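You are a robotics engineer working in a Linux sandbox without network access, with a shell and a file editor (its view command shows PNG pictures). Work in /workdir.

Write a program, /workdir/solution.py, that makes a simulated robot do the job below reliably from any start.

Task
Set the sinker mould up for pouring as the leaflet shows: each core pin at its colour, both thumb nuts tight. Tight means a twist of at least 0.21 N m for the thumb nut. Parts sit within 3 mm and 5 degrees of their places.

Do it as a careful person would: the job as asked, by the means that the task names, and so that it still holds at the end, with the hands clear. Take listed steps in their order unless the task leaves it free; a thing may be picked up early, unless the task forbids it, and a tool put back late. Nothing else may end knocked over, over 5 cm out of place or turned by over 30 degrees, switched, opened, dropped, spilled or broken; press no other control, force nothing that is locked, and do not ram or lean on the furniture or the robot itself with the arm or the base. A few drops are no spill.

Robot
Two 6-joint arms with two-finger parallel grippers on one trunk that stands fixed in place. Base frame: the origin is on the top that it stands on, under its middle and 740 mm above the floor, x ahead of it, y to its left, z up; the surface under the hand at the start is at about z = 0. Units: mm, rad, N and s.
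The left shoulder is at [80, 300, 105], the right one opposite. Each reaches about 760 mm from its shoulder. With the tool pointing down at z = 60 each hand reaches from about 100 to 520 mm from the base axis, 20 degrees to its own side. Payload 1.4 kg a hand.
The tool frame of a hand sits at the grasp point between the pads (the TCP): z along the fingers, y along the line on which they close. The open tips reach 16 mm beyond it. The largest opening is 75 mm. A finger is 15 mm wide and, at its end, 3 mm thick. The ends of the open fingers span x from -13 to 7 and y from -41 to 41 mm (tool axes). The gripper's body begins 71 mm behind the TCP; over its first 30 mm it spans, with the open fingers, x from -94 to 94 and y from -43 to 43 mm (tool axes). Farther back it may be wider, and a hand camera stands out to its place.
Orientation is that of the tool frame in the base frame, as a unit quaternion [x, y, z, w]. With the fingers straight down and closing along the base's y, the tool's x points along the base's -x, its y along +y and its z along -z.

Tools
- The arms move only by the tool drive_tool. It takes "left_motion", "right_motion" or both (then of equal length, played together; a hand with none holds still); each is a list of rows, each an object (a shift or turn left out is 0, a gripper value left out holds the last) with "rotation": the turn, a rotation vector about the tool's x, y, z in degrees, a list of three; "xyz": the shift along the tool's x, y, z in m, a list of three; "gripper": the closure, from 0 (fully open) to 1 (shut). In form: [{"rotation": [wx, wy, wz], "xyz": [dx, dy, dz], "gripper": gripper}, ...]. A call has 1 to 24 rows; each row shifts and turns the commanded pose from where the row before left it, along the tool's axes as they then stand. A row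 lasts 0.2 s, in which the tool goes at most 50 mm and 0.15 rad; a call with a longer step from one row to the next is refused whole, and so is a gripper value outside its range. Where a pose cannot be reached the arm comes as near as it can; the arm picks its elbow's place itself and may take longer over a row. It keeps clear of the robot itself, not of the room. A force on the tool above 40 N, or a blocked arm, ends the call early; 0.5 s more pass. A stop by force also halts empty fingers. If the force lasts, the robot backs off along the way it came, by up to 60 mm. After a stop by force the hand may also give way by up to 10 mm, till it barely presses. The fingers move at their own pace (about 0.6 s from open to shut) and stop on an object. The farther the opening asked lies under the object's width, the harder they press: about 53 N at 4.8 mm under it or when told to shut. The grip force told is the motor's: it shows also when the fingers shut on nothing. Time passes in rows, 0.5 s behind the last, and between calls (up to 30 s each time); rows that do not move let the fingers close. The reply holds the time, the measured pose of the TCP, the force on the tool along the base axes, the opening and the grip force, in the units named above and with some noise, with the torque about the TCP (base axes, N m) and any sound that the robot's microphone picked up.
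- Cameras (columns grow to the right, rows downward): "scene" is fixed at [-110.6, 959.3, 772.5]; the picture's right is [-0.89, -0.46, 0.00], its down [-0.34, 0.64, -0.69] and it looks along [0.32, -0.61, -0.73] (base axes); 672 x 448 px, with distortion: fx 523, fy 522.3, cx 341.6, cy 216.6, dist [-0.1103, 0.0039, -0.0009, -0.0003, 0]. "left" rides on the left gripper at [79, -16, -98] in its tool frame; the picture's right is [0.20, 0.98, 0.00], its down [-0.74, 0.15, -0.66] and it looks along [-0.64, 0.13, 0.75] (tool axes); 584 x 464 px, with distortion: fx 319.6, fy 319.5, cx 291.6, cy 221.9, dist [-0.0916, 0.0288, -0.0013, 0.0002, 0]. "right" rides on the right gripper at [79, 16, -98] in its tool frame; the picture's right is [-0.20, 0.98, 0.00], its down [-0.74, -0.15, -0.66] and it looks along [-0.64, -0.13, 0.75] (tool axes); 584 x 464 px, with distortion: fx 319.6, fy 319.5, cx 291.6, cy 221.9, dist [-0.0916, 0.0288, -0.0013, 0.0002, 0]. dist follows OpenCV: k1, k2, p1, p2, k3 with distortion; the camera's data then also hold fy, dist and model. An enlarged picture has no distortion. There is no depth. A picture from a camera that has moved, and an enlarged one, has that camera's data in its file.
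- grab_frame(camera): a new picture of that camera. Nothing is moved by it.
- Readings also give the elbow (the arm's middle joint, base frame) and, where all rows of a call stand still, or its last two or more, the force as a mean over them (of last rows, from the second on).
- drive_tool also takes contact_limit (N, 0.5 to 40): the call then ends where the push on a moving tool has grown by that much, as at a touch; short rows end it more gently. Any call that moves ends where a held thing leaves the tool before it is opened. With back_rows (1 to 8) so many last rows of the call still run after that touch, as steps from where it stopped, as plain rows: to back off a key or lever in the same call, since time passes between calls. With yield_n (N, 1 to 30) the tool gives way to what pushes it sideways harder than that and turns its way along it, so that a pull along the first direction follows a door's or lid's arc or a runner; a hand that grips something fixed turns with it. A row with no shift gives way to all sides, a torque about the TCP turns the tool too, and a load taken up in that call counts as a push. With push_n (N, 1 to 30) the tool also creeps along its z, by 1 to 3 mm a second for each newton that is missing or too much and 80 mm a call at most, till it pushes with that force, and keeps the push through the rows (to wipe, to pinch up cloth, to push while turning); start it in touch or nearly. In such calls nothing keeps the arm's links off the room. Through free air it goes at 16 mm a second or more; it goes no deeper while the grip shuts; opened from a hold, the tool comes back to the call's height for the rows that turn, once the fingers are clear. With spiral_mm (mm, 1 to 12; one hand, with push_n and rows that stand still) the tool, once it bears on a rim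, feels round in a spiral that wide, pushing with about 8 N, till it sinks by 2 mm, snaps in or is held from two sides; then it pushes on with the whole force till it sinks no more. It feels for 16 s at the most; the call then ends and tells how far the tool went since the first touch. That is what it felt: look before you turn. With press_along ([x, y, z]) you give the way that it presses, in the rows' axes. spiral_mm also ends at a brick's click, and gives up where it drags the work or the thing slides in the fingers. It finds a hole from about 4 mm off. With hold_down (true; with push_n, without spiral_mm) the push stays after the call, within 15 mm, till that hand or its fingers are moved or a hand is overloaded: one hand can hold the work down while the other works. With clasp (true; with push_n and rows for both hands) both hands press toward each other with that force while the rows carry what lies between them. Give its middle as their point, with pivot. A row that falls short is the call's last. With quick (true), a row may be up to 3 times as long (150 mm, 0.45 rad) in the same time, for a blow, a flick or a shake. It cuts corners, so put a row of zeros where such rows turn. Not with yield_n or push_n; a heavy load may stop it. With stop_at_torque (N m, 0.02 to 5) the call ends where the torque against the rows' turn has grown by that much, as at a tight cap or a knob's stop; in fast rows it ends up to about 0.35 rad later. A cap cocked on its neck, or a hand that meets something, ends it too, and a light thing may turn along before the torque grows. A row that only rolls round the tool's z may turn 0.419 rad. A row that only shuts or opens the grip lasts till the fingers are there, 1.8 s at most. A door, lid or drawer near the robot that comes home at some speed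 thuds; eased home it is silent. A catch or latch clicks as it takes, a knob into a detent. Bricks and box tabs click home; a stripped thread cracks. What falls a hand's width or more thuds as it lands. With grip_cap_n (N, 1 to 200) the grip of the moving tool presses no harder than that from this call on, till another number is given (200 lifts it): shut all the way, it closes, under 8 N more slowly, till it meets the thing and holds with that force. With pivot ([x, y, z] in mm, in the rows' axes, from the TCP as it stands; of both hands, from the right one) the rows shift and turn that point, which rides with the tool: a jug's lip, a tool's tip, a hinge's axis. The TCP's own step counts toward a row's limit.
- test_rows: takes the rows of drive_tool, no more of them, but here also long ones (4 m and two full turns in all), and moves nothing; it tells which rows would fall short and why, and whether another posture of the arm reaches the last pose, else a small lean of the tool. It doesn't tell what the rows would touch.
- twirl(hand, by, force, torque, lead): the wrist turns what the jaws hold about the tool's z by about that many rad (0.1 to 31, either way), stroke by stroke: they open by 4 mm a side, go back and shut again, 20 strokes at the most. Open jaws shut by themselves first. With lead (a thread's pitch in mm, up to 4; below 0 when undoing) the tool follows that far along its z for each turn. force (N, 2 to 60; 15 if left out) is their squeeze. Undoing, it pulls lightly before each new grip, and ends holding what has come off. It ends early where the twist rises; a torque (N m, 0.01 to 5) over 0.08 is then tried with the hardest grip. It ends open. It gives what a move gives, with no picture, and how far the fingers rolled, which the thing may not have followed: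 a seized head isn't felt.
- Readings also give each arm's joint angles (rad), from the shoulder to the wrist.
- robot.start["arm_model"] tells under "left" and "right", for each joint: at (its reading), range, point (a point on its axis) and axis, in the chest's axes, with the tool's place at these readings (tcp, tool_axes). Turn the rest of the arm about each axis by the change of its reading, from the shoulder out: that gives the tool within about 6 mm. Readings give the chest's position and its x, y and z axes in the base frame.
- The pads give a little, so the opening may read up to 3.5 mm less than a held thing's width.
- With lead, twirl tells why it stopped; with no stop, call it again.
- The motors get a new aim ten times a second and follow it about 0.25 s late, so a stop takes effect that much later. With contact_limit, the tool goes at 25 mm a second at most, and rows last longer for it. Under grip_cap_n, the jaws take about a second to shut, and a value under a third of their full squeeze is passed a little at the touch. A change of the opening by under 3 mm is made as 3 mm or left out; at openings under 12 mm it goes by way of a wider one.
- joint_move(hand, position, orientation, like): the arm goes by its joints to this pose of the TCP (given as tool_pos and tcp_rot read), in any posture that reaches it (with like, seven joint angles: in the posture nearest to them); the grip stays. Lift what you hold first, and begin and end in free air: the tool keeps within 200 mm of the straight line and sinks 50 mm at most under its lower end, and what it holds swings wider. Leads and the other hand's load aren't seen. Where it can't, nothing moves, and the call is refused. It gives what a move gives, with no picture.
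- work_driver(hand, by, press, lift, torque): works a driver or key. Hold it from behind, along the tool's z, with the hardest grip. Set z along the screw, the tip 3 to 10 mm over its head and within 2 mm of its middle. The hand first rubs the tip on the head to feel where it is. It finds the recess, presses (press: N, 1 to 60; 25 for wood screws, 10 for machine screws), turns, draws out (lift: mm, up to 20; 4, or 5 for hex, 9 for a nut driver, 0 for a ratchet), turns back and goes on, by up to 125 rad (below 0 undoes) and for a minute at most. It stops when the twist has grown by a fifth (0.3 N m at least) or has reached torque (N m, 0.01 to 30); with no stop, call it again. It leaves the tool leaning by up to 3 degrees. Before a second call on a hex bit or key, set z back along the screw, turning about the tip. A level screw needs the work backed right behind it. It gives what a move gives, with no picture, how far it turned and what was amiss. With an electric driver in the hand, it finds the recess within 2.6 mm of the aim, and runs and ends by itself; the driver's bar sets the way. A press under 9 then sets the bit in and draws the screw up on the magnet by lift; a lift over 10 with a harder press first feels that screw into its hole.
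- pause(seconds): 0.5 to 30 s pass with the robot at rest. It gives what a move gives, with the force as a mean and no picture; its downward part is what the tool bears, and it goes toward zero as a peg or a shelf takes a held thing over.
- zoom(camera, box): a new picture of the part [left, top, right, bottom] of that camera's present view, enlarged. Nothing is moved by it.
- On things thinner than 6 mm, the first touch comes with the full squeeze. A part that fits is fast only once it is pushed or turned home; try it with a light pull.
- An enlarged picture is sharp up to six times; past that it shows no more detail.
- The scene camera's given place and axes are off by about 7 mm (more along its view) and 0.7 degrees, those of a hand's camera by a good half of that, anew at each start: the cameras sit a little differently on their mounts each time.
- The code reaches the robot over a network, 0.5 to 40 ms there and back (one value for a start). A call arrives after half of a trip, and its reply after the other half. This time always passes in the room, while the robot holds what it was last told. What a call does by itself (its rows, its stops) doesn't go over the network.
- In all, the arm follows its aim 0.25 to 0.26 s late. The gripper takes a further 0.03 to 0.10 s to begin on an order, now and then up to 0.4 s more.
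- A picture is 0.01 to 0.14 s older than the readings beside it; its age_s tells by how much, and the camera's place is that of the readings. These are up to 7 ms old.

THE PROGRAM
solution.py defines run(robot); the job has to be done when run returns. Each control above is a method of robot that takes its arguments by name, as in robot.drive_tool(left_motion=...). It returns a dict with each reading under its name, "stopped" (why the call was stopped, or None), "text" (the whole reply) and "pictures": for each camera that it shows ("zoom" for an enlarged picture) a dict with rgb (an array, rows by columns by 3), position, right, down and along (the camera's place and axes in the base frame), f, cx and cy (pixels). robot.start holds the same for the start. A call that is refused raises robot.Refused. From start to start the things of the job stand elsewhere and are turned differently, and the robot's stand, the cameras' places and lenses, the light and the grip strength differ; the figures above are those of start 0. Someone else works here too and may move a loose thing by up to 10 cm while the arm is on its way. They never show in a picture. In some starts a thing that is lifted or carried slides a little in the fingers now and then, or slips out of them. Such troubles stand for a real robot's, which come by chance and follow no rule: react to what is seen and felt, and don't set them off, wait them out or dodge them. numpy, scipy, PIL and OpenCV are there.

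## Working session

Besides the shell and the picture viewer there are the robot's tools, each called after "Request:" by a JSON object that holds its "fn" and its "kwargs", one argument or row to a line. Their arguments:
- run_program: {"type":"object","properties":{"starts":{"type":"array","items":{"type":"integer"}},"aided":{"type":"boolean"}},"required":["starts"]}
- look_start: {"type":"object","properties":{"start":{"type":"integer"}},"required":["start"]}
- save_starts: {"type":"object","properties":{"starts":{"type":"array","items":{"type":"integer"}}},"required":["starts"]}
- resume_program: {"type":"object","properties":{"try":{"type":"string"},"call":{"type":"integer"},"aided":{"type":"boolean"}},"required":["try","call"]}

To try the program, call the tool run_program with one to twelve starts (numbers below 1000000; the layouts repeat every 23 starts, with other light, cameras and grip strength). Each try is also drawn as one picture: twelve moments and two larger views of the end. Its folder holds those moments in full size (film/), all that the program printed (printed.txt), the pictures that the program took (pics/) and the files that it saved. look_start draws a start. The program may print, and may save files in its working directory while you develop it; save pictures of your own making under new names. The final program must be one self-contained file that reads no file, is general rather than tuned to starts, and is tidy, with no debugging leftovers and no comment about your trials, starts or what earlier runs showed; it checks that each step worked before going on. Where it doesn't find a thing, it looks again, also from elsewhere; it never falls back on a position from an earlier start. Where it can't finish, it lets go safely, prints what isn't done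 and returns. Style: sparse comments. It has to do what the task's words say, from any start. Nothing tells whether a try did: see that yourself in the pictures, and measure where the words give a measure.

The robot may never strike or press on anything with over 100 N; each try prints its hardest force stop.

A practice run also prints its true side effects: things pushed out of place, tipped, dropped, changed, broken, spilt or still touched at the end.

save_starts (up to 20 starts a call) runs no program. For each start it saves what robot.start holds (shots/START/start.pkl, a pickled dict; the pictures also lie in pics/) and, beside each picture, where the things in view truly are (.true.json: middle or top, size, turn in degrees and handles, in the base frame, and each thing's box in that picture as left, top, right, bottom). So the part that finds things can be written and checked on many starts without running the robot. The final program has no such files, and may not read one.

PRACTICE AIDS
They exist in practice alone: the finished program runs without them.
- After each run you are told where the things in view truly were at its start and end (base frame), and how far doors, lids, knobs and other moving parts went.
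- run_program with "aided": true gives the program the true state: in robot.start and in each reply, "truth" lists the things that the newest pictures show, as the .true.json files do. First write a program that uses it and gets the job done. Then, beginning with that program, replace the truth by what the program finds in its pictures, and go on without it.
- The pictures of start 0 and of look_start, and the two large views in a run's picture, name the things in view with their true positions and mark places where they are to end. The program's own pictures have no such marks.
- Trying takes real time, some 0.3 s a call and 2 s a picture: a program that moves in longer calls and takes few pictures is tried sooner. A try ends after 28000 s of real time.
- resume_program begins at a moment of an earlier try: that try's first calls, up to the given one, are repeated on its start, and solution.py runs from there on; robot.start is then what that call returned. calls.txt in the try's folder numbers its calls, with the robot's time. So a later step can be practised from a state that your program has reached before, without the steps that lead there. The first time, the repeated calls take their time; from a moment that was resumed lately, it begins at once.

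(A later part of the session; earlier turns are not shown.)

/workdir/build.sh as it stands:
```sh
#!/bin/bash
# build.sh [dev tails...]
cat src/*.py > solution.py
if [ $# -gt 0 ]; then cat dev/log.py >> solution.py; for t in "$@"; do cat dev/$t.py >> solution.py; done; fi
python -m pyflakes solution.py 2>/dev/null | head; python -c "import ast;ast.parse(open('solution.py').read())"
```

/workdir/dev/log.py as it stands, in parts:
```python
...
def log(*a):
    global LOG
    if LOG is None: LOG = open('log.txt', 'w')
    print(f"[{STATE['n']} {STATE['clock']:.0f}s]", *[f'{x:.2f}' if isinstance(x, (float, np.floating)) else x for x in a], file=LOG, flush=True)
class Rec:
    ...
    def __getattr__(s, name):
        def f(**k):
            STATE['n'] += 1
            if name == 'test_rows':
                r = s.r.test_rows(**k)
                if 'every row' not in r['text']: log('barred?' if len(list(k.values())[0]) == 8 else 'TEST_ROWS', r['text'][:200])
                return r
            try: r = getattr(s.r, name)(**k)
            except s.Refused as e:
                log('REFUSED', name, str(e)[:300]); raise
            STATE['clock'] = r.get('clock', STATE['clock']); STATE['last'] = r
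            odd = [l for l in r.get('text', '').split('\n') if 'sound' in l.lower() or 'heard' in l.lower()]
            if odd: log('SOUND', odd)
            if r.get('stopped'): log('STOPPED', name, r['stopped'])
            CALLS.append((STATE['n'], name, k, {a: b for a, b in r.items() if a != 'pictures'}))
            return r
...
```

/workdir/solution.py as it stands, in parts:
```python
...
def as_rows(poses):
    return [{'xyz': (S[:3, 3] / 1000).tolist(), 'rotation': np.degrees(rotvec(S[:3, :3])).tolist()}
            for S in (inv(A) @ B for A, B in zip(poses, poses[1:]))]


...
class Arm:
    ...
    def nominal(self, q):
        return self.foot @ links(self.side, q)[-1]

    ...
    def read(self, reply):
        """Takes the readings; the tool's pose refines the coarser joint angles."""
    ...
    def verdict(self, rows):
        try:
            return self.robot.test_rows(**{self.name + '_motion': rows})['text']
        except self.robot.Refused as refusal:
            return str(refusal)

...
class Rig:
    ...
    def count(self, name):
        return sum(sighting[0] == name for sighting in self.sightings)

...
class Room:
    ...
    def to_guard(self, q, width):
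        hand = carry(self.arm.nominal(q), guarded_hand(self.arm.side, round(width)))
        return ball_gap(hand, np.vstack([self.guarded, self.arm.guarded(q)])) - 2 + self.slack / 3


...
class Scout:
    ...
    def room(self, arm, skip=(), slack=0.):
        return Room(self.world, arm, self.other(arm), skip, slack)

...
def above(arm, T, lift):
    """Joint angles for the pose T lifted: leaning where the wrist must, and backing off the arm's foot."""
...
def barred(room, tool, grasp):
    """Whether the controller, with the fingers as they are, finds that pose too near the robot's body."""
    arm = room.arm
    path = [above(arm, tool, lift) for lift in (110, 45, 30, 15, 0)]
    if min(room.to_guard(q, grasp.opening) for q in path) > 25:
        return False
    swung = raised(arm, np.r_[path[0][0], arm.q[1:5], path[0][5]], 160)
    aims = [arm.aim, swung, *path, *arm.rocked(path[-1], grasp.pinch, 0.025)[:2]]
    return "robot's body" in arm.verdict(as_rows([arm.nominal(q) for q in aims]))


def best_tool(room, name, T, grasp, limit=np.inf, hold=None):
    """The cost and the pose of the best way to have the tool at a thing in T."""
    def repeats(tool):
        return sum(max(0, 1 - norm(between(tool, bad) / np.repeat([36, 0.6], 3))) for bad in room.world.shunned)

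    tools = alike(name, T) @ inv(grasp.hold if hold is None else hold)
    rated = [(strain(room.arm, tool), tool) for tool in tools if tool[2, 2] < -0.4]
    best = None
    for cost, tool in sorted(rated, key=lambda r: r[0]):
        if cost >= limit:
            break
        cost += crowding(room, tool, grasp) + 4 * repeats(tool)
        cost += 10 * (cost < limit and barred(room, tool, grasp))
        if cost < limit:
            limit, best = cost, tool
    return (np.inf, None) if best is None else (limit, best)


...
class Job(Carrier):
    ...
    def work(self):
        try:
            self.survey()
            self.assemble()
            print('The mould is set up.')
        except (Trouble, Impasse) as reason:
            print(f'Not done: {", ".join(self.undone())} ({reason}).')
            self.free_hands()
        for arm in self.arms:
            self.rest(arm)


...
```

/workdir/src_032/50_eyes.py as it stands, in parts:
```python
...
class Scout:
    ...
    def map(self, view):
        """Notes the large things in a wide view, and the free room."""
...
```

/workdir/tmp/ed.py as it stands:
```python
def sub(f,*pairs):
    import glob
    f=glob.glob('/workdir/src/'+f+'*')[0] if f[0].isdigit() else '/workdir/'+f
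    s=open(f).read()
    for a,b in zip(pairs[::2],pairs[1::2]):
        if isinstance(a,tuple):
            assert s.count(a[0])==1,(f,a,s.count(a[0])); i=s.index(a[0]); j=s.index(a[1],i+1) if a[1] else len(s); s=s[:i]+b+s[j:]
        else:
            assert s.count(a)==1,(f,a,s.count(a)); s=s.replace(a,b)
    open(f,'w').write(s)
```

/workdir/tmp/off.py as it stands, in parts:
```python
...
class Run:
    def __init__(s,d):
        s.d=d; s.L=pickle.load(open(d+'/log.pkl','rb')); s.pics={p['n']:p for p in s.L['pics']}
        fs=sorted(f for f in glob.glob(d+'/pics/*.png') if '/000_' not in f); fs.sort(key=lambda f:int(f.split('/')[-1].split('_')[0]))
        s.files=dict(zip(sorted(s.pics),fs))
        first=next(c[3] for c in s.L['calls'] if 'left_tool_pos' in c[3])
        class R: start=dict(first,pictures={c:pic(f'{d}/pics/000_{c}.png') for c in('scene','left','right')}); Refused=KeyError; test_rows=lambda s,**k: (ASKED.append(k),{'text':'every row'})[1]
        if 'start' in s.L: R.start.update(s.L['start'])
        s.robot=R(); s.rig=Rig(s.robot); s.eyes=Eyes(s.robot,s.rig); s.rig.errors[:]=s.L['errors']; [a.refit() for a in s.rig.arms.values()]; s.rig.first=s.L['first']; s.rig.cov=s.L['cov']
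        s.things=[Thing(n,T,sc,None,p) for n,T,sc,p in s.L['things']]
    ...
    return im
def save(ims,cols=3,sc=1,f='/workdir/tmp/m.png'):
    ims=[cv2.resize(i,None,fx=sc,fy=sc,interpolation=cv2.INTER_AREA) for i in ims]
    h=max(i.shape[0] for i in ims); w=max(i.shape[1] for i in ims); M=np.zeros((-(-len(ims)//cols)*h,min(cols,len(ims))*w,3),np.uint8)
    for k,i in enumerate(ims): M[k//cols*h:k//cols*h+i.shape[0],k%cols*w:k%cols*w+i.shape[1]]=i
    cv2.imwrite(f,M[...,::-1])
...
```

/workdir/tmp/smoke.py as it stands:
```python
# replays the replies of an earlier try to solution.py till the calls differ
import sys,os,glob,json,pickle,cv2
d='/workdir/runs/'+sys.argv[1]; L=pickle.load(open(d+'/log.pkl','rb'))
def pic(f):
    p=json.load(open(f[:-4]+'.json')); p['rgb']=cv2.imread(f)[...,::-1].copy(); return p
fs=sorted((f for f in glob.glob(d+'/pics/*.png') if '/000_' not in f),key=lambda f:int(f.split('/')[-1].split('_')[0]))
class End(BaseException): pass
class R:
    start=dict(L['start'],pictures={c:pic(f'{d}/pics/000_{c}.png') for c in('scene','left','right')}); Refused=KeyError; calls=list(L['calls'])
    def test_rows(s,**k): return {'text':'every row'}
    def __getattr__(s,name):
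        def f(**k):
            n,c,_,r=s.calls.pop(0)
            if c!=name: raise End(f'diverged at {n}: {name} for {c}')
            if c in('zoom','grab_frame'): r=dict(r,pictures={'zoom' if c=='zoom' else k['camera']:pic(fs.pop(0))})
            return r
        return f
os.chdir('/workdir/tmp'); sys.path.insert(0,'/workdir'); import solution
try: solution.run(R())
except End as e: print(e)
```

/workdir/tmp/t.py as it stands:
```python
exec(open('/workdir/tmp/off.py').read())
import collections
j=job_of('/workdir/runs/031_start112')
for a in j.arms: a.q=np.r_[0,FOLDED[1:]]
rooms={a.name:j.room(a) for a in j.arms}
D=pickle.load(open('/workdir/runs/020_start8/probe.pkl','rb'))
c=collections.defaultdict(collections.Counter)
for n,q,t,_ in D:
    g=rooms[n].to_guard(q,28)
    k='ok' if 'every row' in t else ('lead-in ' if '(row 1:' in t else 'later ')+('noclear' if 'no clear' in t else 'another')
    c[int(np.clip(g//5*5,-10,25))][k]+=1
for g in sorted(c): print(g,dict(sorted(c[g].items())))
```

```bash
cd /workdir && cat > tmp/e.py <<'EOF'
from ed import sub
sub('60',
("    path = [above(arm, tool, lift) for lift in (110, 45, 30, 15, 0)]", "\n\ndef best_tool"),
"""    near = [q for q in (above(arm, tool, lift) for lift in (0, 17, 45)) if room.to_guard(q, grasp.opening) < 20]
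    return any('no clear posture' in arm.verdict(as_rows([arm.nominal(arm.aim), arm.nominal(q)])) for q in near)
""")
sub('80',
"        except (Trouble, Impasse) as reason:", "        except Exception as reason:")
sub('dev/log.py', "== 8 else", "== 1 else", "if 'every row' not in r['text']: log(", "if 'every row' not in r['text'] and (len(list(k.values())[0]) > 1 or 'no clear' in r['text']): log(")
EOF
cd tmp && python e.py && cd .. && ./build.sh && cat > tmp/lint.py <<'EOF'
import ast,re,collections,builtins,symtable
s=open('/workdir/solution.py').read(); t=ast.parse(s)
print('lines',s.count('\n'),'long',[i+1 for i,l in enumerate(s.split('\n')) if len(l)>120 or l!=l.rstrip()])
uses=collections.Counter([n.id for n in ast.walk(t) if isinstance(n,ast.Name) and isinstance(n.ctx,ast.Load)]+[n.attr for n in ast.walk(t) if isinstance(n,ast.Attribute) and isinstance(n.ctx,ast.Load)])
defs=[n.name for n in ast.walk(t) if isinstance(n,(ast.FunctionDef,ast.ClassDef))]+[a.asname or a.name for n in ast.walk(t) if isinstance(n,(ast.Import,ast.ImportFrom)) for a in n.names]+[n.id for n in ast.walk(t) if isinstance(n,ast.Name) and isinstance(n.ctx,ast.Store)]+[n.attr for n in ast.walk(t) if isinstance(n,ast.Attribute) and isinstance(n.ctx,ast.Store)]
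print('unused',sorted({d for d in defs if not uses[d]}))
top=symtable.symtable(s,'s','exec'); G={x.get_name() for x in top.get_symbols() if x.is_assigned() or x.is_imported() or x.is_namespace()}|set(dir(builtins))
def walk(tb):
    for x in tb.get_symbols():
        if x.is_global() and x.is_referenced() and x.get_name() not in G: print('undefined',tb.get_name(),x.get_name())
    for c in tb.get_children(): walk(c)
walk(top)
for f in ast.walk(t):
    if isinstance(f,ast.FunctionDef):
        L={n.id for n in ast.walk(f) if isinstance(n,ast.Name) and isinstance(n.ctx,ast.Load)}
        u=({n.id for n in ast.walk(f) if isinstance(n,ast.Name) and isinstance(n.ctx,ast.Store)}|{a.arg for a in f.args.args})-L-{'_','self'}
        if u: print('unused local',f.name,u)
print('io',re.findall(r'.*\b(?:open\(|print\(|pickle|imwrite|sleep).*',s))
print('blank',[m.start() for m in re.finditer(r'\n\n\n\n',s)])
EOF
python tmp/lint.py; grep -n "#" solution.py | grep -v -- "-----" | cut -c1-150; timeout 500 python tmp/smoke.py 032_start116 2>&1 | tail -3
```

```text
lines 2519 long []
unused ['_', 'run']
io ["            print('The mould is set up.')", '            print(f\'Not done: {", ".join(self.undone())} ({reason}).\')']
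blank []
147:# A shape gives, for an eye in its own frame, rows of (point, direction) on the edges it shows.
148:# The mould's frame: on the table under the block, x from 10 g to 30 g, y away from the marks.
285:    pinch: tuple         # the point of the tool at which the part is pinched
286:    along: float = 0.    # where that is on the part's z
289:    play: float = 18.    # how much wider than the part the fingers come
291:    aside: bool = False  # whether it only serves to put the part down better
308:    outline: np.ndarray = None  # edges of its top face
309:    skin: np.ndarray = None     # points that show its colour
311:    tell: object = None         # the shape of what tells it from its likes
312:    plain: float = 0.45         # the least score of a sighting that counts
313:    sure: float = 0.6           # the least score of one that ends the search
314:    rest: float = 0.            # height of its origin over what it rests on
317:    catches: tuple = ()         # the heights over its place at which it may catch
437:# A finger, from its tip back: z, the x of its slanted edge, thickness.
482:# The controller keeps the hand off the pole and off each arm's foot, shoulder and upper arm.
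784:    # In doubt, a board is taken to face the worker's side of the table.
846:PLAY = np.radians([0.15, 0.35, 0.35, 0.25, 0.2, 0.2])  # by how much friction lets a joint trail
888:        self.drift = np.inf  # rows since the commanded pose was last set outright
1140:SLACKS = (0, 1, 12)  # how far the map is taken to overstate things, as other ways run out
1153:        self.shunned = []  # poses of the tool at which there was trouble
1193:        # The fixed camera may see in under a leaning leaflet.
1212:            # The map cannot show anything as thin as the stem on that board.
1318:SPOTS = GRID[20:86:2, ::2].reshape(-1, 3)  # where parts are looked for
1413:        self.spilt = False  # whether a part has been let fall
1431:            # Only an arm that stands where the map shows no room may take it less strictly.
1592:        # A nut that lies hub up fits the upright shape too, but not the other way round.
1704:RIM_TILT = np.pi / 3  # of the grasp on a part that stands on its rim
1712:    pick: np.ndarray = None  # the tool's pose at the thing
1713:    stop: np.ndarray = None  # where the thing is put down on its way, if it has to be
2028:            # The pads square a pin better than its shaft can be told from a groove.
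2033:                # The fingers may hide most of a pin, so only what shows of it counts.
2146:# Steps along and across the camera's view, which is least sure of depth.
2150:TIGHT, FIRM = 0.45, 0.34  # N m as read, of which the joints' friction takes up to 0.1
The mould is set up.
```

```bash
cd /workdir && cp -r src src_033 && md5sum solution.py
```

```text
6873ed682f40b548db8f00e9f20add60  solution.py
```

Request:
{"fn": "run_program", "kwargs": {
  "starts": [146,147,148,149,150,151,152,153,154,155,156,157]
}}

```text
start 146: the program ran to its end; ended at 1806 s after 964 calls; force stops 0; side effects: none; picture: runs/033_start146/film.png
truly, at the start (base frame, mm): steel dowel middle [222.0, 0.0, 14.0], turned -125.0 degrees; steel dowel middle [352.0, -87.0, 22.0], turned -115.0 degrees; red core pin middle [222.0, 76.0, 9.0], turned 87.0 degrees; blue core pin middle [56.0, 105.0, 6.0], turned 84.0 degrees; mould top middle [426.0, -1.0, 8.0], turned -98.0 degrees; steel spacer middle [494.0, -124.0, 5.0], turned 115.0 degrees; steel spacer middle [132.0, -46.0, 5.0], turned 42.0 degrees; thumb nut middle [424.0, -137.0, 8.0], turned -104.0 degrees; thumb nut middle [196.0, -184.0, 8.0], turned 104.0 degrees; lime antenna middle [432.0, -290.0, 38.0], turned -90.0 degrees; balsa belly middle [352.0, -290.0, 34.0], turned -90.0 degrees; peg board middle [354.0, -290.0, 17.0], turned -90.0 degrees; float stem middle [272.0, -290.0, 86.0], turned -90.0 degrees; white collar middle [417.0, -375.0, 5.0], turned -90.0 degrees; pin board middle [357.0, 197.0, 10.0], turned -90.0 degrees; orange crown middle [427.0, -445.0, 15.0], turned -90.0 degrees
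truly, at the end (base frame, mm): steel dowel middle [345.0, -44.0, 27.0], turned 10.0 degrees; red core pin middle [317.0, 43.0, 26.0], turned -91.0 degrees; yellow core pin middle [317.0, 10.0, 26.0], turned -91.0 degrees; blue core pin middle [298.0, -35.0, 22.0], turned -1.0 degrees; mould top middle [397.0, -4.0, 27.0], turned -89.0 degrees; steel spacer middle [494.0, -124.0, 5.0], turned 115.0 degrees; steel spacer middle [132.0, -46.0, 5.0], turned 42.0 degrees; thumb nut middle [424.0, -137.0, 8.0], turned -104.0 degrees; thumb nut middle [196.0, -184.0, 8.0], turned 104.0 degrees; small steel ring middle [257.0, -520.0, 5.0], turned -90.0 degrees; float stem middle [272.0, -290.0, 86.0], turned -90.0 degrees; pin board middle [357.0, 197.0, 10.0], turned -90.0 degrees; black band middle [327.0, -535.0, 5.0], turned -90.0 degrees; balsa belly middle [352.0, -290.0, 34.0], turned -90.0 degrees; large brass ring middle [402.0, -525.0, 5.0], turned -90.0 degrees; peg board middle [354.0, -290.0, 17.0], turned -90.0 degrees
Not done: core pins, top half, spacers, thumb nuts (there is no way to take the blue).

start 147: the program ran to its end; ended at 1546 s after 1196 calls; force stops 0; side effects: none; picture: runs/033_start147/film.png
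truly, at the start (base frame, mm): steel dowel middle [421.0, 259.0, 14.0], turned 137.0 degrees; steel dowel middle [281.0, 468.0, 14.0], turned -148.0 degrees; red core pin middle [192.0, 260.0, 7.0], turned 115.0 degrees; yellow core pin middle [60.0, 452.0, 6.0], turned 106.0 degrees; blue core pin middle [194.0, 359.0, 9.0], turned 27.0 degrees; mould top middle [399.0, 134.0, 8.0], turned 66.0 degrees; steel spacer middle [431.0, -1.0, 5.0], turned -44.0 degrees; steel spacer middle [48.0, -74.0, 5.0], turned -141.0 degrees; thumb nut middle [137.0, 84.0, 8.0], turned 129.0 degrees; thumb nut middle [239.0, -14.0, 8.0], turned -178.0 degrees; orange crown middle [377.0, -295.0, 15.0], turned -90.0 degrees; white collar middle [367.0, -225.0, 5.0], turned -90.0 degrees; red sight bead middle [417.0, -380.0, 10.0], turned -90.0 degrees; pin board middle [307.0, 347.0, 10.0], turned -90.0 degrees; large brass ring middle [352.0, -375.0, 5.0], turned -90.0 degrees; lime antenna middle [382.0, -140.0, 38.0], turned -90.0 degrees
truly, at the end (base frame, mm): steel dowel middle [295.0, 106.0, 27.0], turned 123.0 degrees; steel dowel middle [295.0, 214.0, 27.0], turned -178.0 degrees; red core pin middle [268.0, 193.0, 26.0], turned -90.0 degrees; yellow core pin middle [267.0, 160.0, 26.0], turned -90.0 degrees; blue core pin middle [267.0, 127.0, 26.0], turned 89.0 degrees; mould top middle [282.0, 160.0, 34.0], turned -90.0 degrees; steel spacer middle [275.0, 232.0, 47.0], turned -12.0 degrees; steel spacer middle [276.0, 87.0, 47.0], turned -95.0 degrees; thumb nut middle [276.0, 232.0, 59.0], turned -167.0 degrees; thumb nut middle [276.0, 88.0, 59.0], turned -173.0 degrees; float stem middle [222.0, -140.0, 86.0], turned -90.0 degrees; black band middle [277.0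, -385.0, 5.0], turned -90.0 degrees; orange crown middle [377.0, -295.0, 15.0], turned -90.0 degrees; balsa belly middle [302.0, -140.0, 34.0], turned -90.0 degrees; pin board middle [307.0, 347.0, 10.0], turned -90.0 degrees; large brass ring middle [352.0, -375.0, 5.0], turned -90.0 degrees
The mould is set up.

start 148: the program ran to its end; ended at 1569 s after 1100 calls; force stops 0; side effects: none; picture: runs/033_start148/film.png
truly, at the start (base frame, mm): steel dowel middle [487.0, 189.0, 14.0], turned -22.0 degrees; steel dowel middle [225.0, 296.0, 14.0], turned 11.0 degrees; red core pin middle [179.0, 135.0, 8.0], turned -22.0 degrees; yellow core pin middle [336.0, 321.0, 6.0], turned 0.0 degrees; blue core pin middle [210.0, 241.0, 14.0], turned 107.0 degrees; mould top middle [436.0, -42.0, 8.0], turned -77.0 degrees; steel spacer middle [240.0, 61.0, 5.0], turned -144.0 degrees; steel spacer middle [330.0, -125.0, 5.0], turned -82.0 degrees; thumb nut middle [270.0, -139.0, 8.0], turned 100.0 degrees; thumb nut middle [419.0, -172.0, 8.0], turned 18.0 degrees; lime antenna middle [432.0, -290.0, 38.0], turned -90.0 degrees; balsa belly middle [352.0, -290.0, 34.0], turned -90.0 degrees; peg board middle [354.0, -290.0, 17.0], turned -90.0 degrees; float stem middle [272.0, -290.0, 86.0], turned -90.0 degrees; white collar middle [417.0, -375.0, 5.0], turned -90.0 degrees; pin board middle [307.0, 190.0, 10.0], turned -96.0 degrees
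truly, at the end (base frame, mm): steel dowel middle [345.0, 64.0, 27.0], turned 9.0 degrees; steel dowel middle [345.0, -44.0, 27.0], turned 40.0 degrees; red core pin middle [317.0, 43.0, 26.0], turned -90.0 degrees; yellow core pin middle [317.0, 10.0, 26.0], turned -90.0 degrees; blue core pin middle [316.0, -23.0, 26.0], turned -89.0 degrees; mould top middle [332.0, 10.0, 34.0], turned -90.0 degrees; steel spacer middle [326.0, 82.0, 47.0], turned -114.0 degrees; steel spacer middle [326.0, -63.0, 47.0], turned -69.0 degrees; thumb nut middle [326.0, 82.0, 59.0], turned -103.0 degrees; thumb nut middle [326.0, -62.0, 59.0], turned 38.0 degrees; float stem middle [272.0, -290.0, 86.0], turned -90.0 degrees; balsa belly middle [352.0, -290.0, 34.0], turned -90.0 degrees; peg board middle [354.0, -290.0, 17.0], turned -90.0 degrees; pin board middle [308.0, 190.0, 10.0], turned -96.0 degrees; lime antenna middle [432.0, -290.0, 38.0], turned -90.0 degrees; white collar middle [417.0, -375.0, 5.0], turned -90.0 degrees
The mould is set up.

start 149: the program ran to its end; ended at 1298 s after 923 calls; force stops 0; side effects: none; picture: runs/033_start149/film.png
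truly, at the start (base frame, mm): steel dowel middle [174.0, 422.0, 14.0], turned 146.0 degrees; steel dowel middle [316.0, 390.0, 22.0], turned 45.0 degrees; red core pin middle [196.0, 499.0, 8.0], turned -74.0 degrees; yellow core pin middle [237.0, 658.0, 6.0], turned -95.0 degrees; blue core pin middle [89.0, 615.0, 6.0], turned -10.0 degrees; mould top middle [408.0, 373.0, 8.0], turned -93.0 degrees; steel spacer middle [401.0, 147.0, 5.0], turned 64.0 degrees; steel spacer middle [155.0, 222.0, 5.0], turned -27.0 degrees; thumb nut middle [412.0, 233.0, 8.0], turned 32.0 degrees; thumb nut middle [271.0, 169.0, 8.0], turned -31.0 degrees; red sight bead middle [417.0, -180.0, 10.0], turned -90.0 degrees; large brass ring middle [352.0, -175.0, 5.0], turned -90.0 degrees; sinker mould leaflet middle [567.0, 384.0, 133.0], turned -91.0 degrees; black band middle [277.0, -185.0, 5.0], turned -90.0 degrees; orange crown middle [377.0, -95.0, 15.0], turned -90.0 degrees; lime antenna middle [382.0, 60.0, 38.0], turned -90.0 degrees
truly, at the end (base frame, mm): steel dowel middle [295.0, 306.0, 27.0], turned 130.0 degrees; steel dowel middle [295.0, 414.0, 27.0], turned 0.0 degrees; red core pin middle [266.0, 393.0, 26.0], turned -90.0 degrees; yellow core pin middle [267.0, 360.0, 26.0], turned -90.0 degrees; blue core pin middle [267.0, 327.0, 26.0], turned -89.0 degrees; mould top middle [282.0, 360.0, 34.0], turned -90.0 degrees; steel spacer middle [277.0, 432.0, 47.0], turned 123.0 degrees; steel spacer middle [276.0, 289.0, 47.0], turned -11.0 degrees; thumb nut middle [276.0, 288.0, 59.0], turned 36.0 degrees; thumb nut middle [276.0, 432.0, 59.0], turned 3.0 degrees; red sight bead middle [417.0, -180.0, 10.0], turned -90.0 degrees; pin board middle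 [310.0, 563.0, 10.0], turned -93.0 degrees; orange crown middle [377.0, -95.0, 15.0], turned -90.0 degrees; white collar middle [367.0, -25.0, 5.0], turned -90.0 degrees; balsa belly middle [302.0, 60.0, 34.0], turned -90.0 degrees; pike float leaflet middle [581.0, -65.0, 133.0], turned -90.0 degrees
The mould is set up.

start 150: the program ran to its end; ended at 1266 s after 913 calls; force stops 0; side effects: none; picture: runs/033_start150/film.png
truly, at the start (base frame, mm): steel dowel middle [395.0, 472.0, 14.0], turned 171.0 degrees; steel dowel middle [211.0, 319.0, 22.0], turned -65.0 degrees; red core pin middle [160.0, 503.0, 10.0], turned -41.0 degrees; yellow core pin middle [140.0, 712.0, 6.0], turned 35.0 degrees; blue core pin middle [1.0, 520.0, 6.0], turned 11.0 degrees; mould top middle [331.0, 404.0, 8.0], turned -93.0 degrees; steel spacer middle [403.0, 541.0, 5.0], turned -83.0 degrees; steel spacer middle [246.0, 216.0, 5.0], turned 46.0 degrees; thumb nut middle [254.0, 283.0, 8.0], turned -22.0 degrees; thumb nut middle [343.0, 212.0, 8.0], turned -48.0 degrees; sinker mould leaflet middle [530.0, 426.0, 133.0], turned -91.0 degrees; red sight bead middle [367.0, -130.0, 10.0], turned -90.0 degrees; lime antenna middle [332.0, 110.0, 38.0], turned -90.0 degrees; large brass ring middle [302.0, -125.0, 5.0], turned -90.0 degrees; balsa belly middle [252.0, 110.0, 34.0], turned -90.0 degrees; peg board middle [254.0, 110.0, 17.0], turned -90.0 degrees
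truly, at the end (base frame, mm): steel dowel middle [245.0, 356.0, 27.0], turned 97.0 degrees; steel dowel middle [245.0, 464.0, 27.0], turned -6.0 degrees; red core pin middle [217.0, 443.0, 26.0], turned -90.0 degrees; yellow core pin middle [217.0, 410.0, 26.0], turned -90.0 degrees; blue core pin middle [216.0, 377.0, 26.0], turned -90.0 degrees; mould top middle [231.0, 410.0, 34.0], turned -90.0 degrees; steel spacer middle [226.0, 338.0, 47.0], turned -113.0 degrees; steel spacer middle [226.0, 482.0, 47.0], turned 121.0 degrees; thumb nut middle [226.0, 338.0, 59.0], turned -18.0 degrees; thumb nut middle [226.0, 482.0, 59.0], turned 6.0 degrees; black band middle [227.0, -135.0, 5.0], turned -90.0 degrees; pin board middle [257.0, 597.0, 10.0], turned -90.0 degrees; large brass ring middle [302.0, -125.0, 5.0], turned -90.0 degrees; red sight bead middle [367.0, -130.0, 10.0], turned -90.0 degrees; orange crown middle [327.0, -45.0, 15.0], turned -90.0 degrees; sinker mould leaflet middle [530.0, 426.0, 133.0], turned -91.0 degrees
The mould is set up.

start 151: the program ran to its end; ended at 1448 s after 1126 calls; force stops 0; side effects: none; picture: runs/033_start151/film.png
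truly, at the start (base frame, mm): steel dowel middle [155.0, 465.0, 14.0], turned 145.0 degrees; steel dowel middle [260.0, 603.0, 22.0], turned 25.0 degrees; red core pin middle [231.0, 470.0, 7.0], turned 3.0 degrees; yellow core pin middle [126.0, 654.0, 6.0], turned 27.0 degrees; blue core pin middle [168.0, 565.0, 10.0], turned 101.0 degrees; mould top middle [392.0, 387.0, 8.0], turned 66.0 degrees; steel spacer middle [422.0, 208.0, 5.0], turned -33.0 degrees; steel spacer middle [162.0, 201.0, 5.0], turned -36.0 degrees; thumb nut middle [346.0, 220.0, 8.0], turned -133.0 degrees; thumb nut middle [390.0, 159.0, 8.0], turned -91.0 degrees; red sight bead middle [417.0, -180.0, 10.0], turned -90.0 degrees; large brass ring middle [352.0, -175.0, 5.0], turned -90.0 degrees; sinker mould leaflet middle [568.0, 376.0, 133.0], turned -90.0 degrees; black band middle [277.0, -185.0, 5.0], turned -90.0 degrees; orange crown middle [377.0, -95.0, 15.0], turned -90.0 degrees; lime antenna middle [382.0, 60.0, 38.0], turned -90.0 degrees
truly, at the end (base frame, mm): steel dowel middle [295.0, 306.0, 27.0], turned 116.0 degrees; steel dowel middle [295.0, 414.0, 27.0], turned -79.0 degrees; red core pin middle [267.0, 393.0, 26.0], turned 70.0 degrees; yellow core pin middle [267.0, 360.0, 26.0], turned -90.0 degrees; blue core pin middle [267.0, 327.0, 26.0], turned -90.0 degrees; mould top middle [282.0, 360.0, 34.0], turned -90.0 degrees; steel spacer middle [276.0, 288.0, 47.0], turned -6.0 degrees; steel spacer middle [276.0, 432.0, 47.0], turned 83.0 degrees; thumb nut middle [276.0, 432.0, 59.0], turned -83.0 degrees; thumb nut middle [276.0, 288.0, 59.0], turned -69.0 degrees; black band middle [277.0, -185.0, 5.0], turned -90.0 degrees; pin board middle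 [307.0, 547.0, 10.0], turned -90.0 degrees; large brass ring middle [352.0, -175.0, 5.0], turned -90.0 degrees; red sight bead middle [417.0, -180.0, 10.0], turned -90.0 degrees; float stem middle [222.0, 60.0, 86.0], turned -90.0 degrees; sinker mould leaflet middle [568.0, 376.0, 133.0], turned -90.0 degrees
The mould is set up.

start 152: the program ran to its end; ended at 1844 s after 1454 calls; force stops 0; side effects: none; picture: runs/033_start152/film.png
truly, at the start (base frame, mm): steel dowel middle [473.0, 153.0, 14.0], turned 68.0 degrees; steel dowel middle [431.0, 309.0, 14.0], turned 77.0 degrees; red core pin middle [150.0, 62.0, 6.0], turned 130.0 degrees; blue core pin middle [221.0, 166.0, 10.0], turned -57.0 degrees; mould top middle [446.0, -60.0, 8.0], turned 70.0 degrees; steel spacer middle [399.0, 80.0, 5.0], turned -20.0 degrees; steel spacer middle [487.0, -195.0, 5.0], turned 71.0 degrees; thumb nut middle [357.0, -149.0, 8.0], turned -91.0 degrees; thumb nut middle [202.0, -43.0, 8.0], turned -154.0 degrees; lime antenna middle [432.0, -290.0, 38.0], turned -90.0 degrees; balsa belly middle [352.0, -290.0, 34.0], turned -90.0 degrees; peg board middle [354.0, -290.0, 17.0], turned -90.0 degrees; white collar middle [417.0, -375.0, 5.0], turned -90.0 degrees; float stem middle [272.0, -290.0, 86.0], turned -90.0 degrees; pin board middle [330.0, 193.0, 10.0], turned -90.0 degrees; orange crown middle [427.0, -445.0, 15.0], turned -90.0 degrees
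truly, at the end (base frame, mm): steel dowel middle [345.0, -44.0, 27.0], turned 138.0 degrees; red core pin middle [317.0, 43.0, 26.0], turned -90.0 degrees; yellow core pin middle [317.0, 10.0, 26.0], turned -90.0 degrees; blue core pin middle [317.0, -23.0, 26.0], turned -90.0 degrees; mould top middle [332.0, 10.0, 34.0], turned -90.0 degrees; steel spacer middle [326.0, 82.0, 47.0], turned -20.0 degrees; steel spacer middle [326.0, -62.0, 47.0], turned 86.0 degrees; thumb nut middle [326.0, -62.0, 59.0], turned -71.0 degrees; thumb nut middle [326.0, 82.0, 59.0], turned -134.0 degrees; float stem middle [272.0, -290.0, 86.0], turned -90.0 degrees; balsa belly middle [352.0, -290.0, 34.0], turned -90.0 degrees; small steel ring middle [257.0, -520.0, 5.0], turned -90.0 degrees; peg board middle [354.0, -290.0, 17.0], turned -90.0 degrees; pin board middle [330.0, 193.0, 10.0], turned -90.0 degrees; black band middle [327.0, -535.0, 5.0], turned -90.0 degrees; white collar middle [417.0, -375.0, 5.0], turned -90.0 degrees
The mould is set up.

start 153: the program ran to its end; ended at 1304 s after 907 calls; force stops 0; side effects: none; picture: runs/033_start153/film.png
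truly, at the start (base frame, mm): steel dowel middle [458.0, 259.0, 14.0], turned -7.0 degrees; steel dowel middle [409.0, 469.0, 22.0], turned 34.0 degrees; red core pin middle [260.0, 403.0, 14.0], turned -90.0 degrees; yellow core pin middle [151.0, 550.0, 6.0], turned 112.0 degrees; blue core pin middle [108.0, 473.0, 6.0], turned 70.0 degrees; mould top middle [389.0, 270.0, 8.0], turned -82.0 degrees; steel spacer middle [167.0, 119.0, 5.0], turned -102.0 degrees; steel spacer middle [356.0, 72.0, 5.0], turned -7.0 degrees; thumb nut middle [218.0, 82.0, 8.0], turned -127.0 degrees; thumb nut middle [306.0, 107.0, 8.0], turned 121.0 degrees; red sight bead middle [417.0, -280.0, 10.0], turned -90.0 degrees; large brass ring middle [352.0, -275.0, 5.0], turned -90.0 degrees; orange crown middle [377.0, -195.0, 15.0], turned -90.0 degrees; black band middle [277.0, -285.0, 5.0], turned -90.0 degrees; sinker mould leaflet middle [581.0, 260.0, 133.0], turned -90.0 degrees; pin board middle [307.0, 447.0, 10.0], turned -90.0 degrees
truly, at the end (base frame, mm): steel dowel middle [295.0, 314.0, 27.0], turned -142.0 degrees; steel dowel middle [295.0, 206.0, 27.0], turned 50.0 degrees; red core pin middle [268.0, 293.0, 26.0], turned -90.0 degrees; yellow core pin middle [267.0, 260.0, 26.0], turned -90.0 degrees; blue core pin middle [267.0, 227.0, 26.0], turned -90.0 degrees; mould top middle [282.0, 260.0, 34.0], turned -90.0 degrees; steel spacer middle [277.0, 332.0, 47.0], turned -88.0 degrees; steel spacer middle [276.0, 187.0, 47.0], turned 8.0 degrees; thumb nut middle [276.0, 188.0, 59.0], turned -158.0 degrees; thumb nut middle [276.0, 332.0, 59.0], turned 125.0 degrees; black band middle [277.0, -285.0, 5.0], turned -90.0 degrees; large brass ring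 middle [352.0, -275.0, 5.0], turned -90.0 degrees; orange crown middle [377.0, -195.0, 15.0], turned -90.0 degrees; pin board middle [307.0, 447.0, 10.0], turned -90.0 degrees; red sight bead middle [417.0, -280.0, 10.0], turned -90.0 degrees; white collar middle [367.0, -125.0, 5.0], turned -90.0 degrees
The mould is set up.

start 154: the program ran to its end; ended at 1333 s after 1000 calls; force stops 0; side effects: none; picture: runs/033_start154/film.png
truly, at the start (base frame, mm): steel dowel middle [347.0, 475.0, 22.0], turned 168.0 degrees; steel dowel middle [124.0, 255.0, 14.0], turned 147.0 degrees; red core pin middle [260.0, 435.0, 14.0], turned -91.0 degrees; yellow core pin middle [245.0, 568.0, 7.0], turned 63.0 degrees; blue core pin middle [161.0, 438.0, 6.0], turned 156.0 degrees; mould top middle [406.0, 233.0, 8.0], turned -94.0 degrees; steel spacer middle [328.0, 326.0, 5.0], turned -138.0 degrees; steel spacer middle [176.0, 185.0, 5.0], turned -94.0 degrees; thumb nut middle [261.0, 91.0, 8.0], turned -156.0 degrees; thumb nut middle [426.0, 58.0, 8.0], turned -11.0 degrees; red sight bead middle [417.0, -280.0, 10.0], turned -90.0 degrees; large brass ring middle [352.0, -275.0, 5.0], turned -90.0 degrees; orange crown middle [377.0, -195.0, 15.0], turned -90.0 degrees; black band middle [277.0, -285.0, 5.0], turned -90.0 degrees; white collar middle [367.0, -125.0, 5.0], turned -90.0 degrees; pin board middle [308.0, 479.0, 10.0], turned -91.0 degrees
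truly, at the end (base frame, mm): steel dowel middle [295.0, 206.0, 27.0], turned -176.0 degrees; steel dowel middle [295.0, 314.0, 27.0], turned 102.0 degrees; red core pin middle [267.0, 293.0, 26.0], turned -90.0 degrees; yellow core pin middle [268.0, 260.0, 26.0], turned -89.0 degrees; blue core pin middle [267.0, 227.0, 26.0], turned -90.0 degrees; mould top middle [282.0, 260.0, 34.0], turned -90.0 degrees; steel spacer middle [276.0, 187.0, 47.0], turned -169.0 degrees; steel spacer middle [277.0, 332.0, 47.0], turned -48.0 degrees; thumb nut middle [276.0, 188.0, 59.0], turned -151.0 degrees; thumb nut middle [276.0, 332.0, 59.0], turned 26.0 degrees; black band middle [277.0, -285.0, 5.0], turned -90.0 degrees; small steel ring middle [207.0, -270.0, 5.0], turned -90.0 degrees; large brass ring middle [352.0, -275.0, 5.0], turned -90.0 degrees; orange crown middle [377.0, -195.0, 15.0], turned -90.0 degrees; pin board middle [308.0, 479.0, 10.0], turned -91.0 degrees; red sight bead middle [417.0, -280.0, 10.0], turned -90.0 degrees
The mould is set up.

start 155: the program ran to its end; ended at 1405 s after 983 calls; force stops 0; side effects: none; picture: runs/033_start155/film.png
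truly, at the start (base frame, mm): steel dowel middle [343.0, 396.0, 22.0], turned 16.0 degrees; steel dowel middle [345.0, 164.0, 14.0], turned -91.0 degrees; red core pin middle [195.0, 354.0, 9.0], turned 170.0 degrees; yellow core pin middle [141.0, 415.0, 6.0], turned -162.0 degrees; blue core pin middle [260.0, 447.0, 15.0], turned -90.0 degrees; mould top middle [419.0, 192.0, 8.0], turned 100.0 degrees; steel spacer middle [269.0, 41.0, 5.0], turned -130.0 degrees; steel spacer middle [386.0, 346.0, 5.0], turned 132.0 degrees; thumb nut middle [164.0, 149.0, 8.0], turned -177.0 degrees; thumb nut middle [196.0, 87.0, 8.0], turned 21.0 degrees; red sight bead middle [417.0, -280.0, 10.0], turned -90.0 degrees; large brass ring middle [352.0, -275.0, 5.0], turned -90.0 degrees; orange crown middle [377.0, -195.0, 15.0], turned -90.0 degrees; black band middle [277.0, -285.0, 5.0], turned -90.0 degrees; sinker mould leaflet middle [581.0, 260.0, 133.0], turned -90.0 degrees; pin board middle [307.0, 447.0, 10.0], turned -90.0 degrees
truly, at the end (base frame, mm): steel dowel middle [295.0, 314.0, 27.0], turned -89.0 degrees; steel dowel middle [295.0, 206.0, 27.0], turned -76.0 degrees; red core pin middle [266.0, 293.0, 26.0], turned -91.0 degrees; yellow core pin middle [267.0, 260.0, 26.0], turned -90.0 degrees; blue core pin middle [266.0, 227.0, 26.0], turned -90.0 degrees; mould top middle [281.0, 260.0, 34.0], turned -90.0 degrees; steel spacer middle [276.0, 188.0, 47.0], turned -119.0 degrees; steel spacer middle [276.0, 332.0, 47.0], turned 129.0 degrees; thumb nut middle [276.0, 332.0, 59.0], turned -131.0 degrees; thumb nut middle [276.0, 188.0, 59.0], turned 24.0 degrees; black band middle [277.0, -285.0, 5.0], turned -90.0 degrees; small steel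 ring middle [207.0, -270.0, 5.0], turned -90.0 degrees; large brass ring middle [352.0, -275.0, 5.0], turned -90.0 degrees; pin board middle [307.0, 447.0, 10.0], turned -90.0 degrees; orange crown middle [377.0, -195.0, 15.0], turned -90.0 degrees; red sight bead middle [417.0, -280.0, 10.0], turned -90.0 degrees
The mould is set up.

start 156: the program ran to its end; ended at 1200 s after 842 calls; force stops 0; side effects: none; picture: runs/033_start156/film.png
truly, at the start (base frame, mm): steel dowel middle [368.0, 221.0, 14.0], turned 116.0 degrees; steel dowel middle [153.0, 262.0, 14.0], turned 136.0 degrees; yellow core pin middle [227.0, 672.0, 6.0], turned -131.0 degrees; blue core pin middle [228.0, 597.0, 14.0], turned -67.0 degrees; mould top middle [381.0, 387.0, 8.0], turned 94.0 degrees; steel spacer middle [442.0, 371.0, 5.0], turned -63.0 degrees; steel spacer middle [304.0, 220.0, 5.0], turned -173.0 degrees; thumb nut middle [227.0, 231.0, 8.0], turned -121.0 degrees; thumb nut middle [144.0, 185.0, 8.0], turned 53.0 degrees; red sight bead middle [417.0, -180.0, 10.0], turned -90.0 degrees; large brass ring middle [352.0, -175.0, 5.0], turned -90.0 degrees; sinker mould leaflet middle [575.0, 394.0, 133.0], turned -88.0 degrees; orange crown middle [377.0, -95.0, 15.0], turned -90.0 degrees; lime antenna middle [382.0, 60.0, 38.0], turned -90.0 degrees; balsa belly middle [302.0, 60.0, 34.0], turned -90.0 degrees; peg board middle [304.0, 60.0, 17.0], turned -90.0 degrees
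truly, at the end (base frame, mm): steel dowel middle [295.0, 306.0, 27.0], turned 161.0 degrees; steel dowel middle [295.0, 414.0, 27.0], turned 76.0 degrees; red core pin middle [267.0, 393.0, 26.0], turned -90.0 degrees; yellow core pin middle [266.0, 360.0, 26.0], turned -90.0 degrees; blue core pin middle [267.0, 327.0, 26.0], turned -90.0 degrees; mould top middle [281.0, 360.0, 34.0], turned -90.0 degrees; steel spacer middle [277.0, 288.0, 47.0], turned -153.0 degrees; steel spacer middle [277.0, 432.0, 47.0], turned -145.0 degrees; thumb nut middle [276.0, 288.0, 59.0], turned -71.0 degrees; thumb nut middle [276.0, 432.0, 59.0], turned 91.0 degrees; pin board middle [307.0, 547.0, 10.0], turned -90.0 degrees; red sight bead middle [417.0, -180.0, 10.0], turned -90.0 degrees; orange crown middle [377.0, -95.0, 15.0], turned -90.0 degrees; white collar middle [367.0, -25.0, 5.0], turned -90.0 degrees; float stem middle [222.0, 60.0, 86.0], turned -90.0 degrees; balsa belly middle [302.0, 60.0, 34.0], turned -90.0 degrees
The mould is set up.

start 157: the program ran to its end; ended at 1540 s after 1331 calls; force stops 0; side effects: none; picture: runs/033_start157/film.png
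truly, at the start (base frame, mm): steel dowel middle [430.0, 335.0, 5.0], turned 82.0 degrees; steel dowel middle [392.0, 115.0, 14.0], turned 32.0 degrees; red core pin middle [77.0, 95.0, 6.0], turned 8.0 degrees; yellow core pin middle [278.0, 431.0, 7.0], turned 100.0 degrees; blue core pin middle [288.0, 262.0, 6.0], turned -85.0 degrees; mould top middle [324.0, 104.0, 8.0], turned -78.0 degrees; steel spacer middle [402.0, 26.0, 5.0], turned -28.0 degrees; steel spacer middle [365.0, -20.0, 5.0], turned 48.0 degrees; thumb nut middle [303.0, -48.0, 8.0], turned -72.0 degrees; thumb nut middle [278.0, -103.0, 8.0], turned -65.0 degrees; pike float leaflet middle [531.0, -315.0, 133.0], turned -90.0 degrees; orange crown middle [327.0, -345.0, 15.0], turned -90.0 degrees; white collar middle [317.0, -275.0, 5.0], turned -90.0 degrees; pin board middle [296.0, 332.0, 10.0], turned -96.0 degrees; lime antenna middle [332.0, -190.0, 38.0], turned -90.0 degrees; red sight bead middle [367.0, -430.0, 10.0], turned -90.0 degrees
truly, at the end (base frame, mm): steel dowel middle [245.0, 56.0, 27.0], turned -45.0 degrees; steel dowel middle [245.0, 164.0, 27.0], turned 60.0 degrees; red core pin middle [217.0, 143.0, 26.0], turned -90.0 degrees; yellow core pin middle [217.0, 110.0, 26.0], turned 89.0 degrees; blue core pin middle [217.0, 77.0, 26.0], turned -90.0 degrees; mould top middle [232.0, 110.0, 34.0], turned -90.0 degrees; steel spacer middle [226.0, 182.0, 47.0], turned -30.0 degrees; steel spacer middle [226.0, 37.0, 47.0], turned 95.0 degrees; thumb nut middle [226.0, 182.0, 59.0], turned -40.0 degrees; thumb nut middle [226.0, 38.0, 59.0], turned -59.0 degrees; balsa belly middle [252.0, -190.0, 34.0], turned -90.0 degrees; lime antenna middle [332.0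, -190.0, 38.0], turned -90.0 degrees; orange crown middle [327.0, -345.0, 15.0], turned -90.0 degrees; white collar middle [317.0, -275.0, 5.0], turned -90.0 degrees; pin board middle [296.0, 332.0, 10.0], turned -96.0 degrees; peg board middle [254.0, -190.0, 17.0], turned -90.0 degrees
The mould is set up.
```

View /workdir/runs/033_start146/film.png

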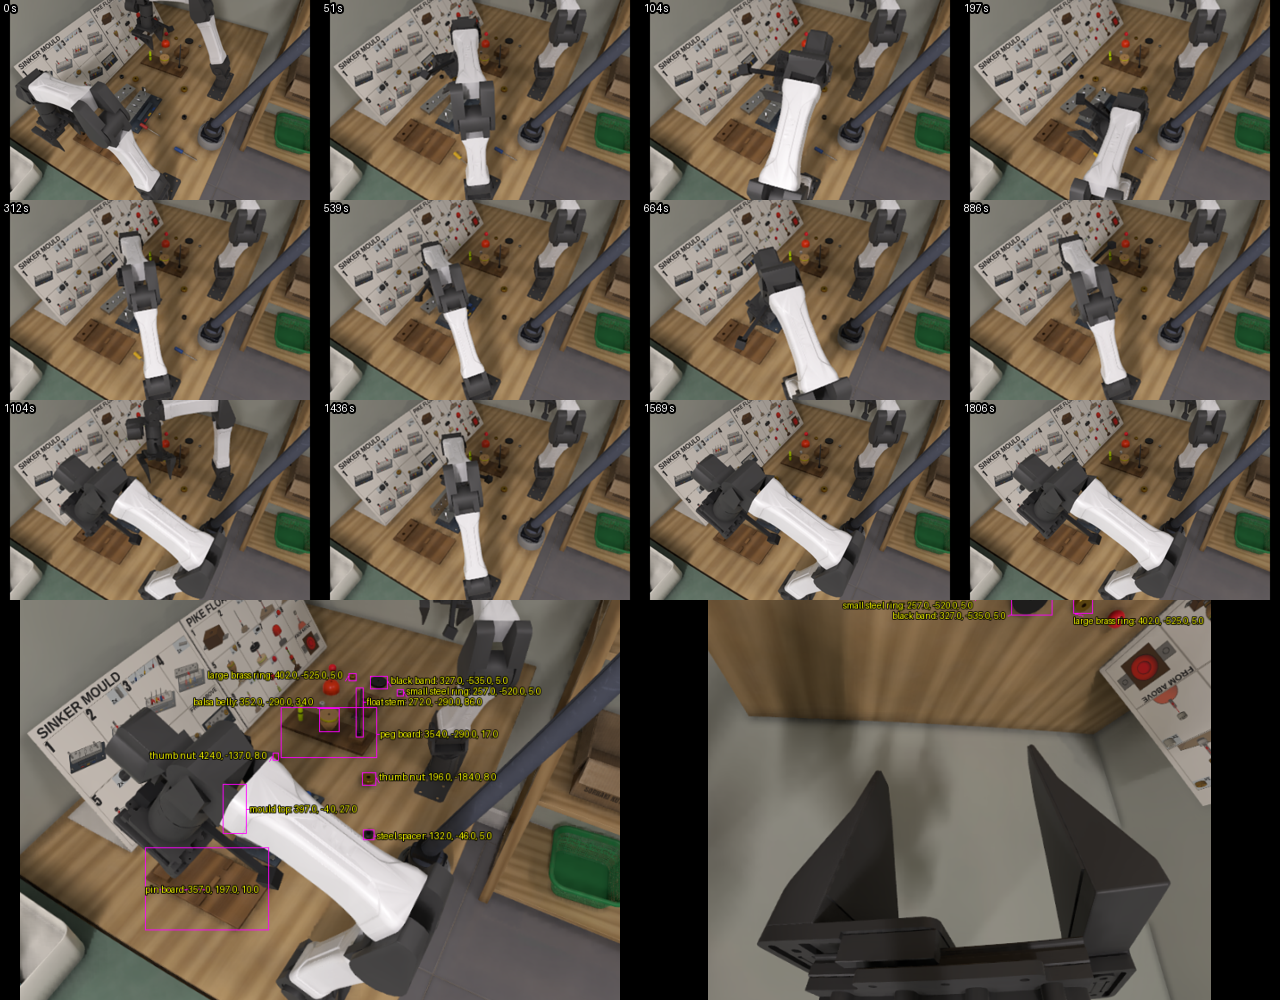

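```bash
cd /workdir; cp solution.py solution_033.py; ls runs/033_start146; head -5 runs/033_start146/calls.txt | cut -c1-200; grep -vE "drive_tool|zoom|grab_frame|test_rows" runs/033_start146/calls.txt | cut -c1-160 | head -40; grep -i "stop\|left the" runs/033_start146/calls.txt | cut -c1-200 | head
```

```text
calls.txt
film
film.png
pics
printed.txt
solution.py
1 2.4 s joint_move
2 2.4 s test_rows
3 5.0 s drive_tool
4 5.8 s joint_move
5 5.8 s test_rows
1 2.4 s joint_move
4 5.8 s joint_move
111 134.5 s joint_move
234 284.4 s joint_move
272 340.8 s pause
273 341.5 s joint_move
325 413.1 s joint_move
379 489.9 s joint_move
426 545.0 s pause
427 545.8 s joint_move
710 1209.4 s joint_move
792 1356.3 s joint_move
942 1687.4 s joint_move
```

```bash
cd /workdir && cat > tmp/pics.py <<'EOF'
# pics.py run t0 t1 [every] : lists pictures by time, and makes a montage
import sys,glob,cv2,numpy as np
d='/workdir/runs/'+sys.argv[1]; t0,t1=map(float,sys.argv[2:4]); most=int(sys.argv[4]) if len(sys.argv)>4 else 16
C=[l.split() for l in open(d+'/calls.txt')]; P=[c for c in C if c[3] in('zoom','grab_frame')]
fs=sorted((f for f in glob.glob(d+'/pics/*.png') if '/000_' not in f),key=lambda f:int(f.split('/')[-1].split('_')[0]))
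S=[(c,f) for c,f in zip(P,fs) if t0<=float(c[1])<=t1 and (len(sys.argv)<6 or sys.argv[5] in f)]
print(len(P),len(fs),len(S)); S=[S[i] for i in sorted(set(np.linspace(0,len(S)-1,min(most,len(S))).round().astype(int)))]
ims=[]
for c,f in S:
    im=cv2.resize(cv2.imread(f),(320,254),interpolation=cv2.INTER_AREA); cv2.putText(im,f"{c[0]} {c[1]}s {f.split('/')[-1][:-4]}",(3,14),0,.45,(0,255,255),1); ims.append(im)
ims+=[ims[0]*0]*(-len(ims)%4); cv2.imwrite('/workdir/tmp/m.png',np.vstack([np.hstack(ims[i:i+4]) for i in range(0,len(ims),4)]))
EOF
python tmp/pics.py 033_start146 520 760 20 left
```

```text
636 636 8
```

View /workdir/tmp/m.png

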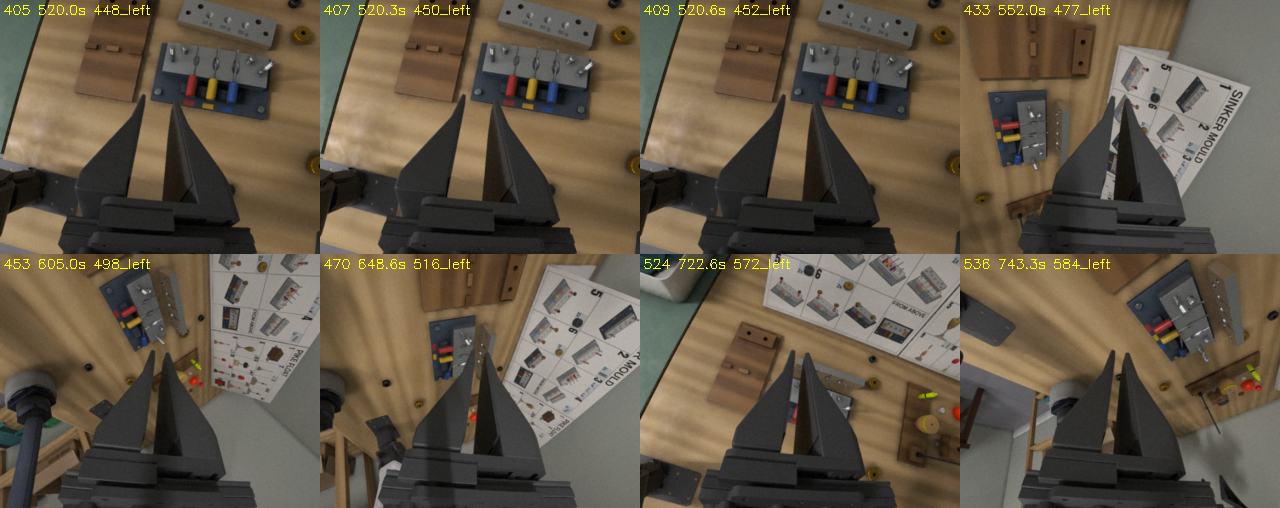

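```bash
cd /workdir && sed -n 410,434p runs/033_start146/calls.txt | tr '\n' ';'; ls runs/033_start146/pics | grep png | sort -n | sed -n '/^45[3-9]\|^46\|^47[0-9]/p' | tr '\n' ' '; python tmp/pics.py 033_start146 521 556 8; cp tmp/m.png tmp/m1.png;  python tmp/pics.py 033_start146 1200 1700 8 left; python -c "
import cv2,numpy as np
cv2.imwrite('tmp/m.png',np.vstack([cv2.imread('tmp/m1.png'),cv2.imread('tmp/m.png')]))"
```

```text
410 520.8 s zoom;411 521.0 s test_rows;412 525.6 s drive_tool;413 525.6 s zoom;414 526.2 s test_rows;415 530.3 s drive_tool;416 530.4 s zoom;417 530.8 s test_rows;418 535.0 s drive_tool;419 537.3 s drive_tool;420 538.8 s drive_tool;421 538.8 s zoom;422 538.9 s test_rows;423 541.3 s drive_tool;424 541.4 s test_rows;425 543.5 s drive_tool;426 545.0 s pause;427 545.8 s joint_move;428 547.0 s drive_tool;429 547.0 s test_rows;430 548.5 s drive_tool;431 549.1 s test_rows;432 552.0 s drive_tool;433 552.0 s grab_frame;434 573.0 s zoom;453_zoom.png 456_zoom.png 459_zoom.png 465_zoom.png 477_left.png 478_zoom.png 636 636 4
636 636 14
```

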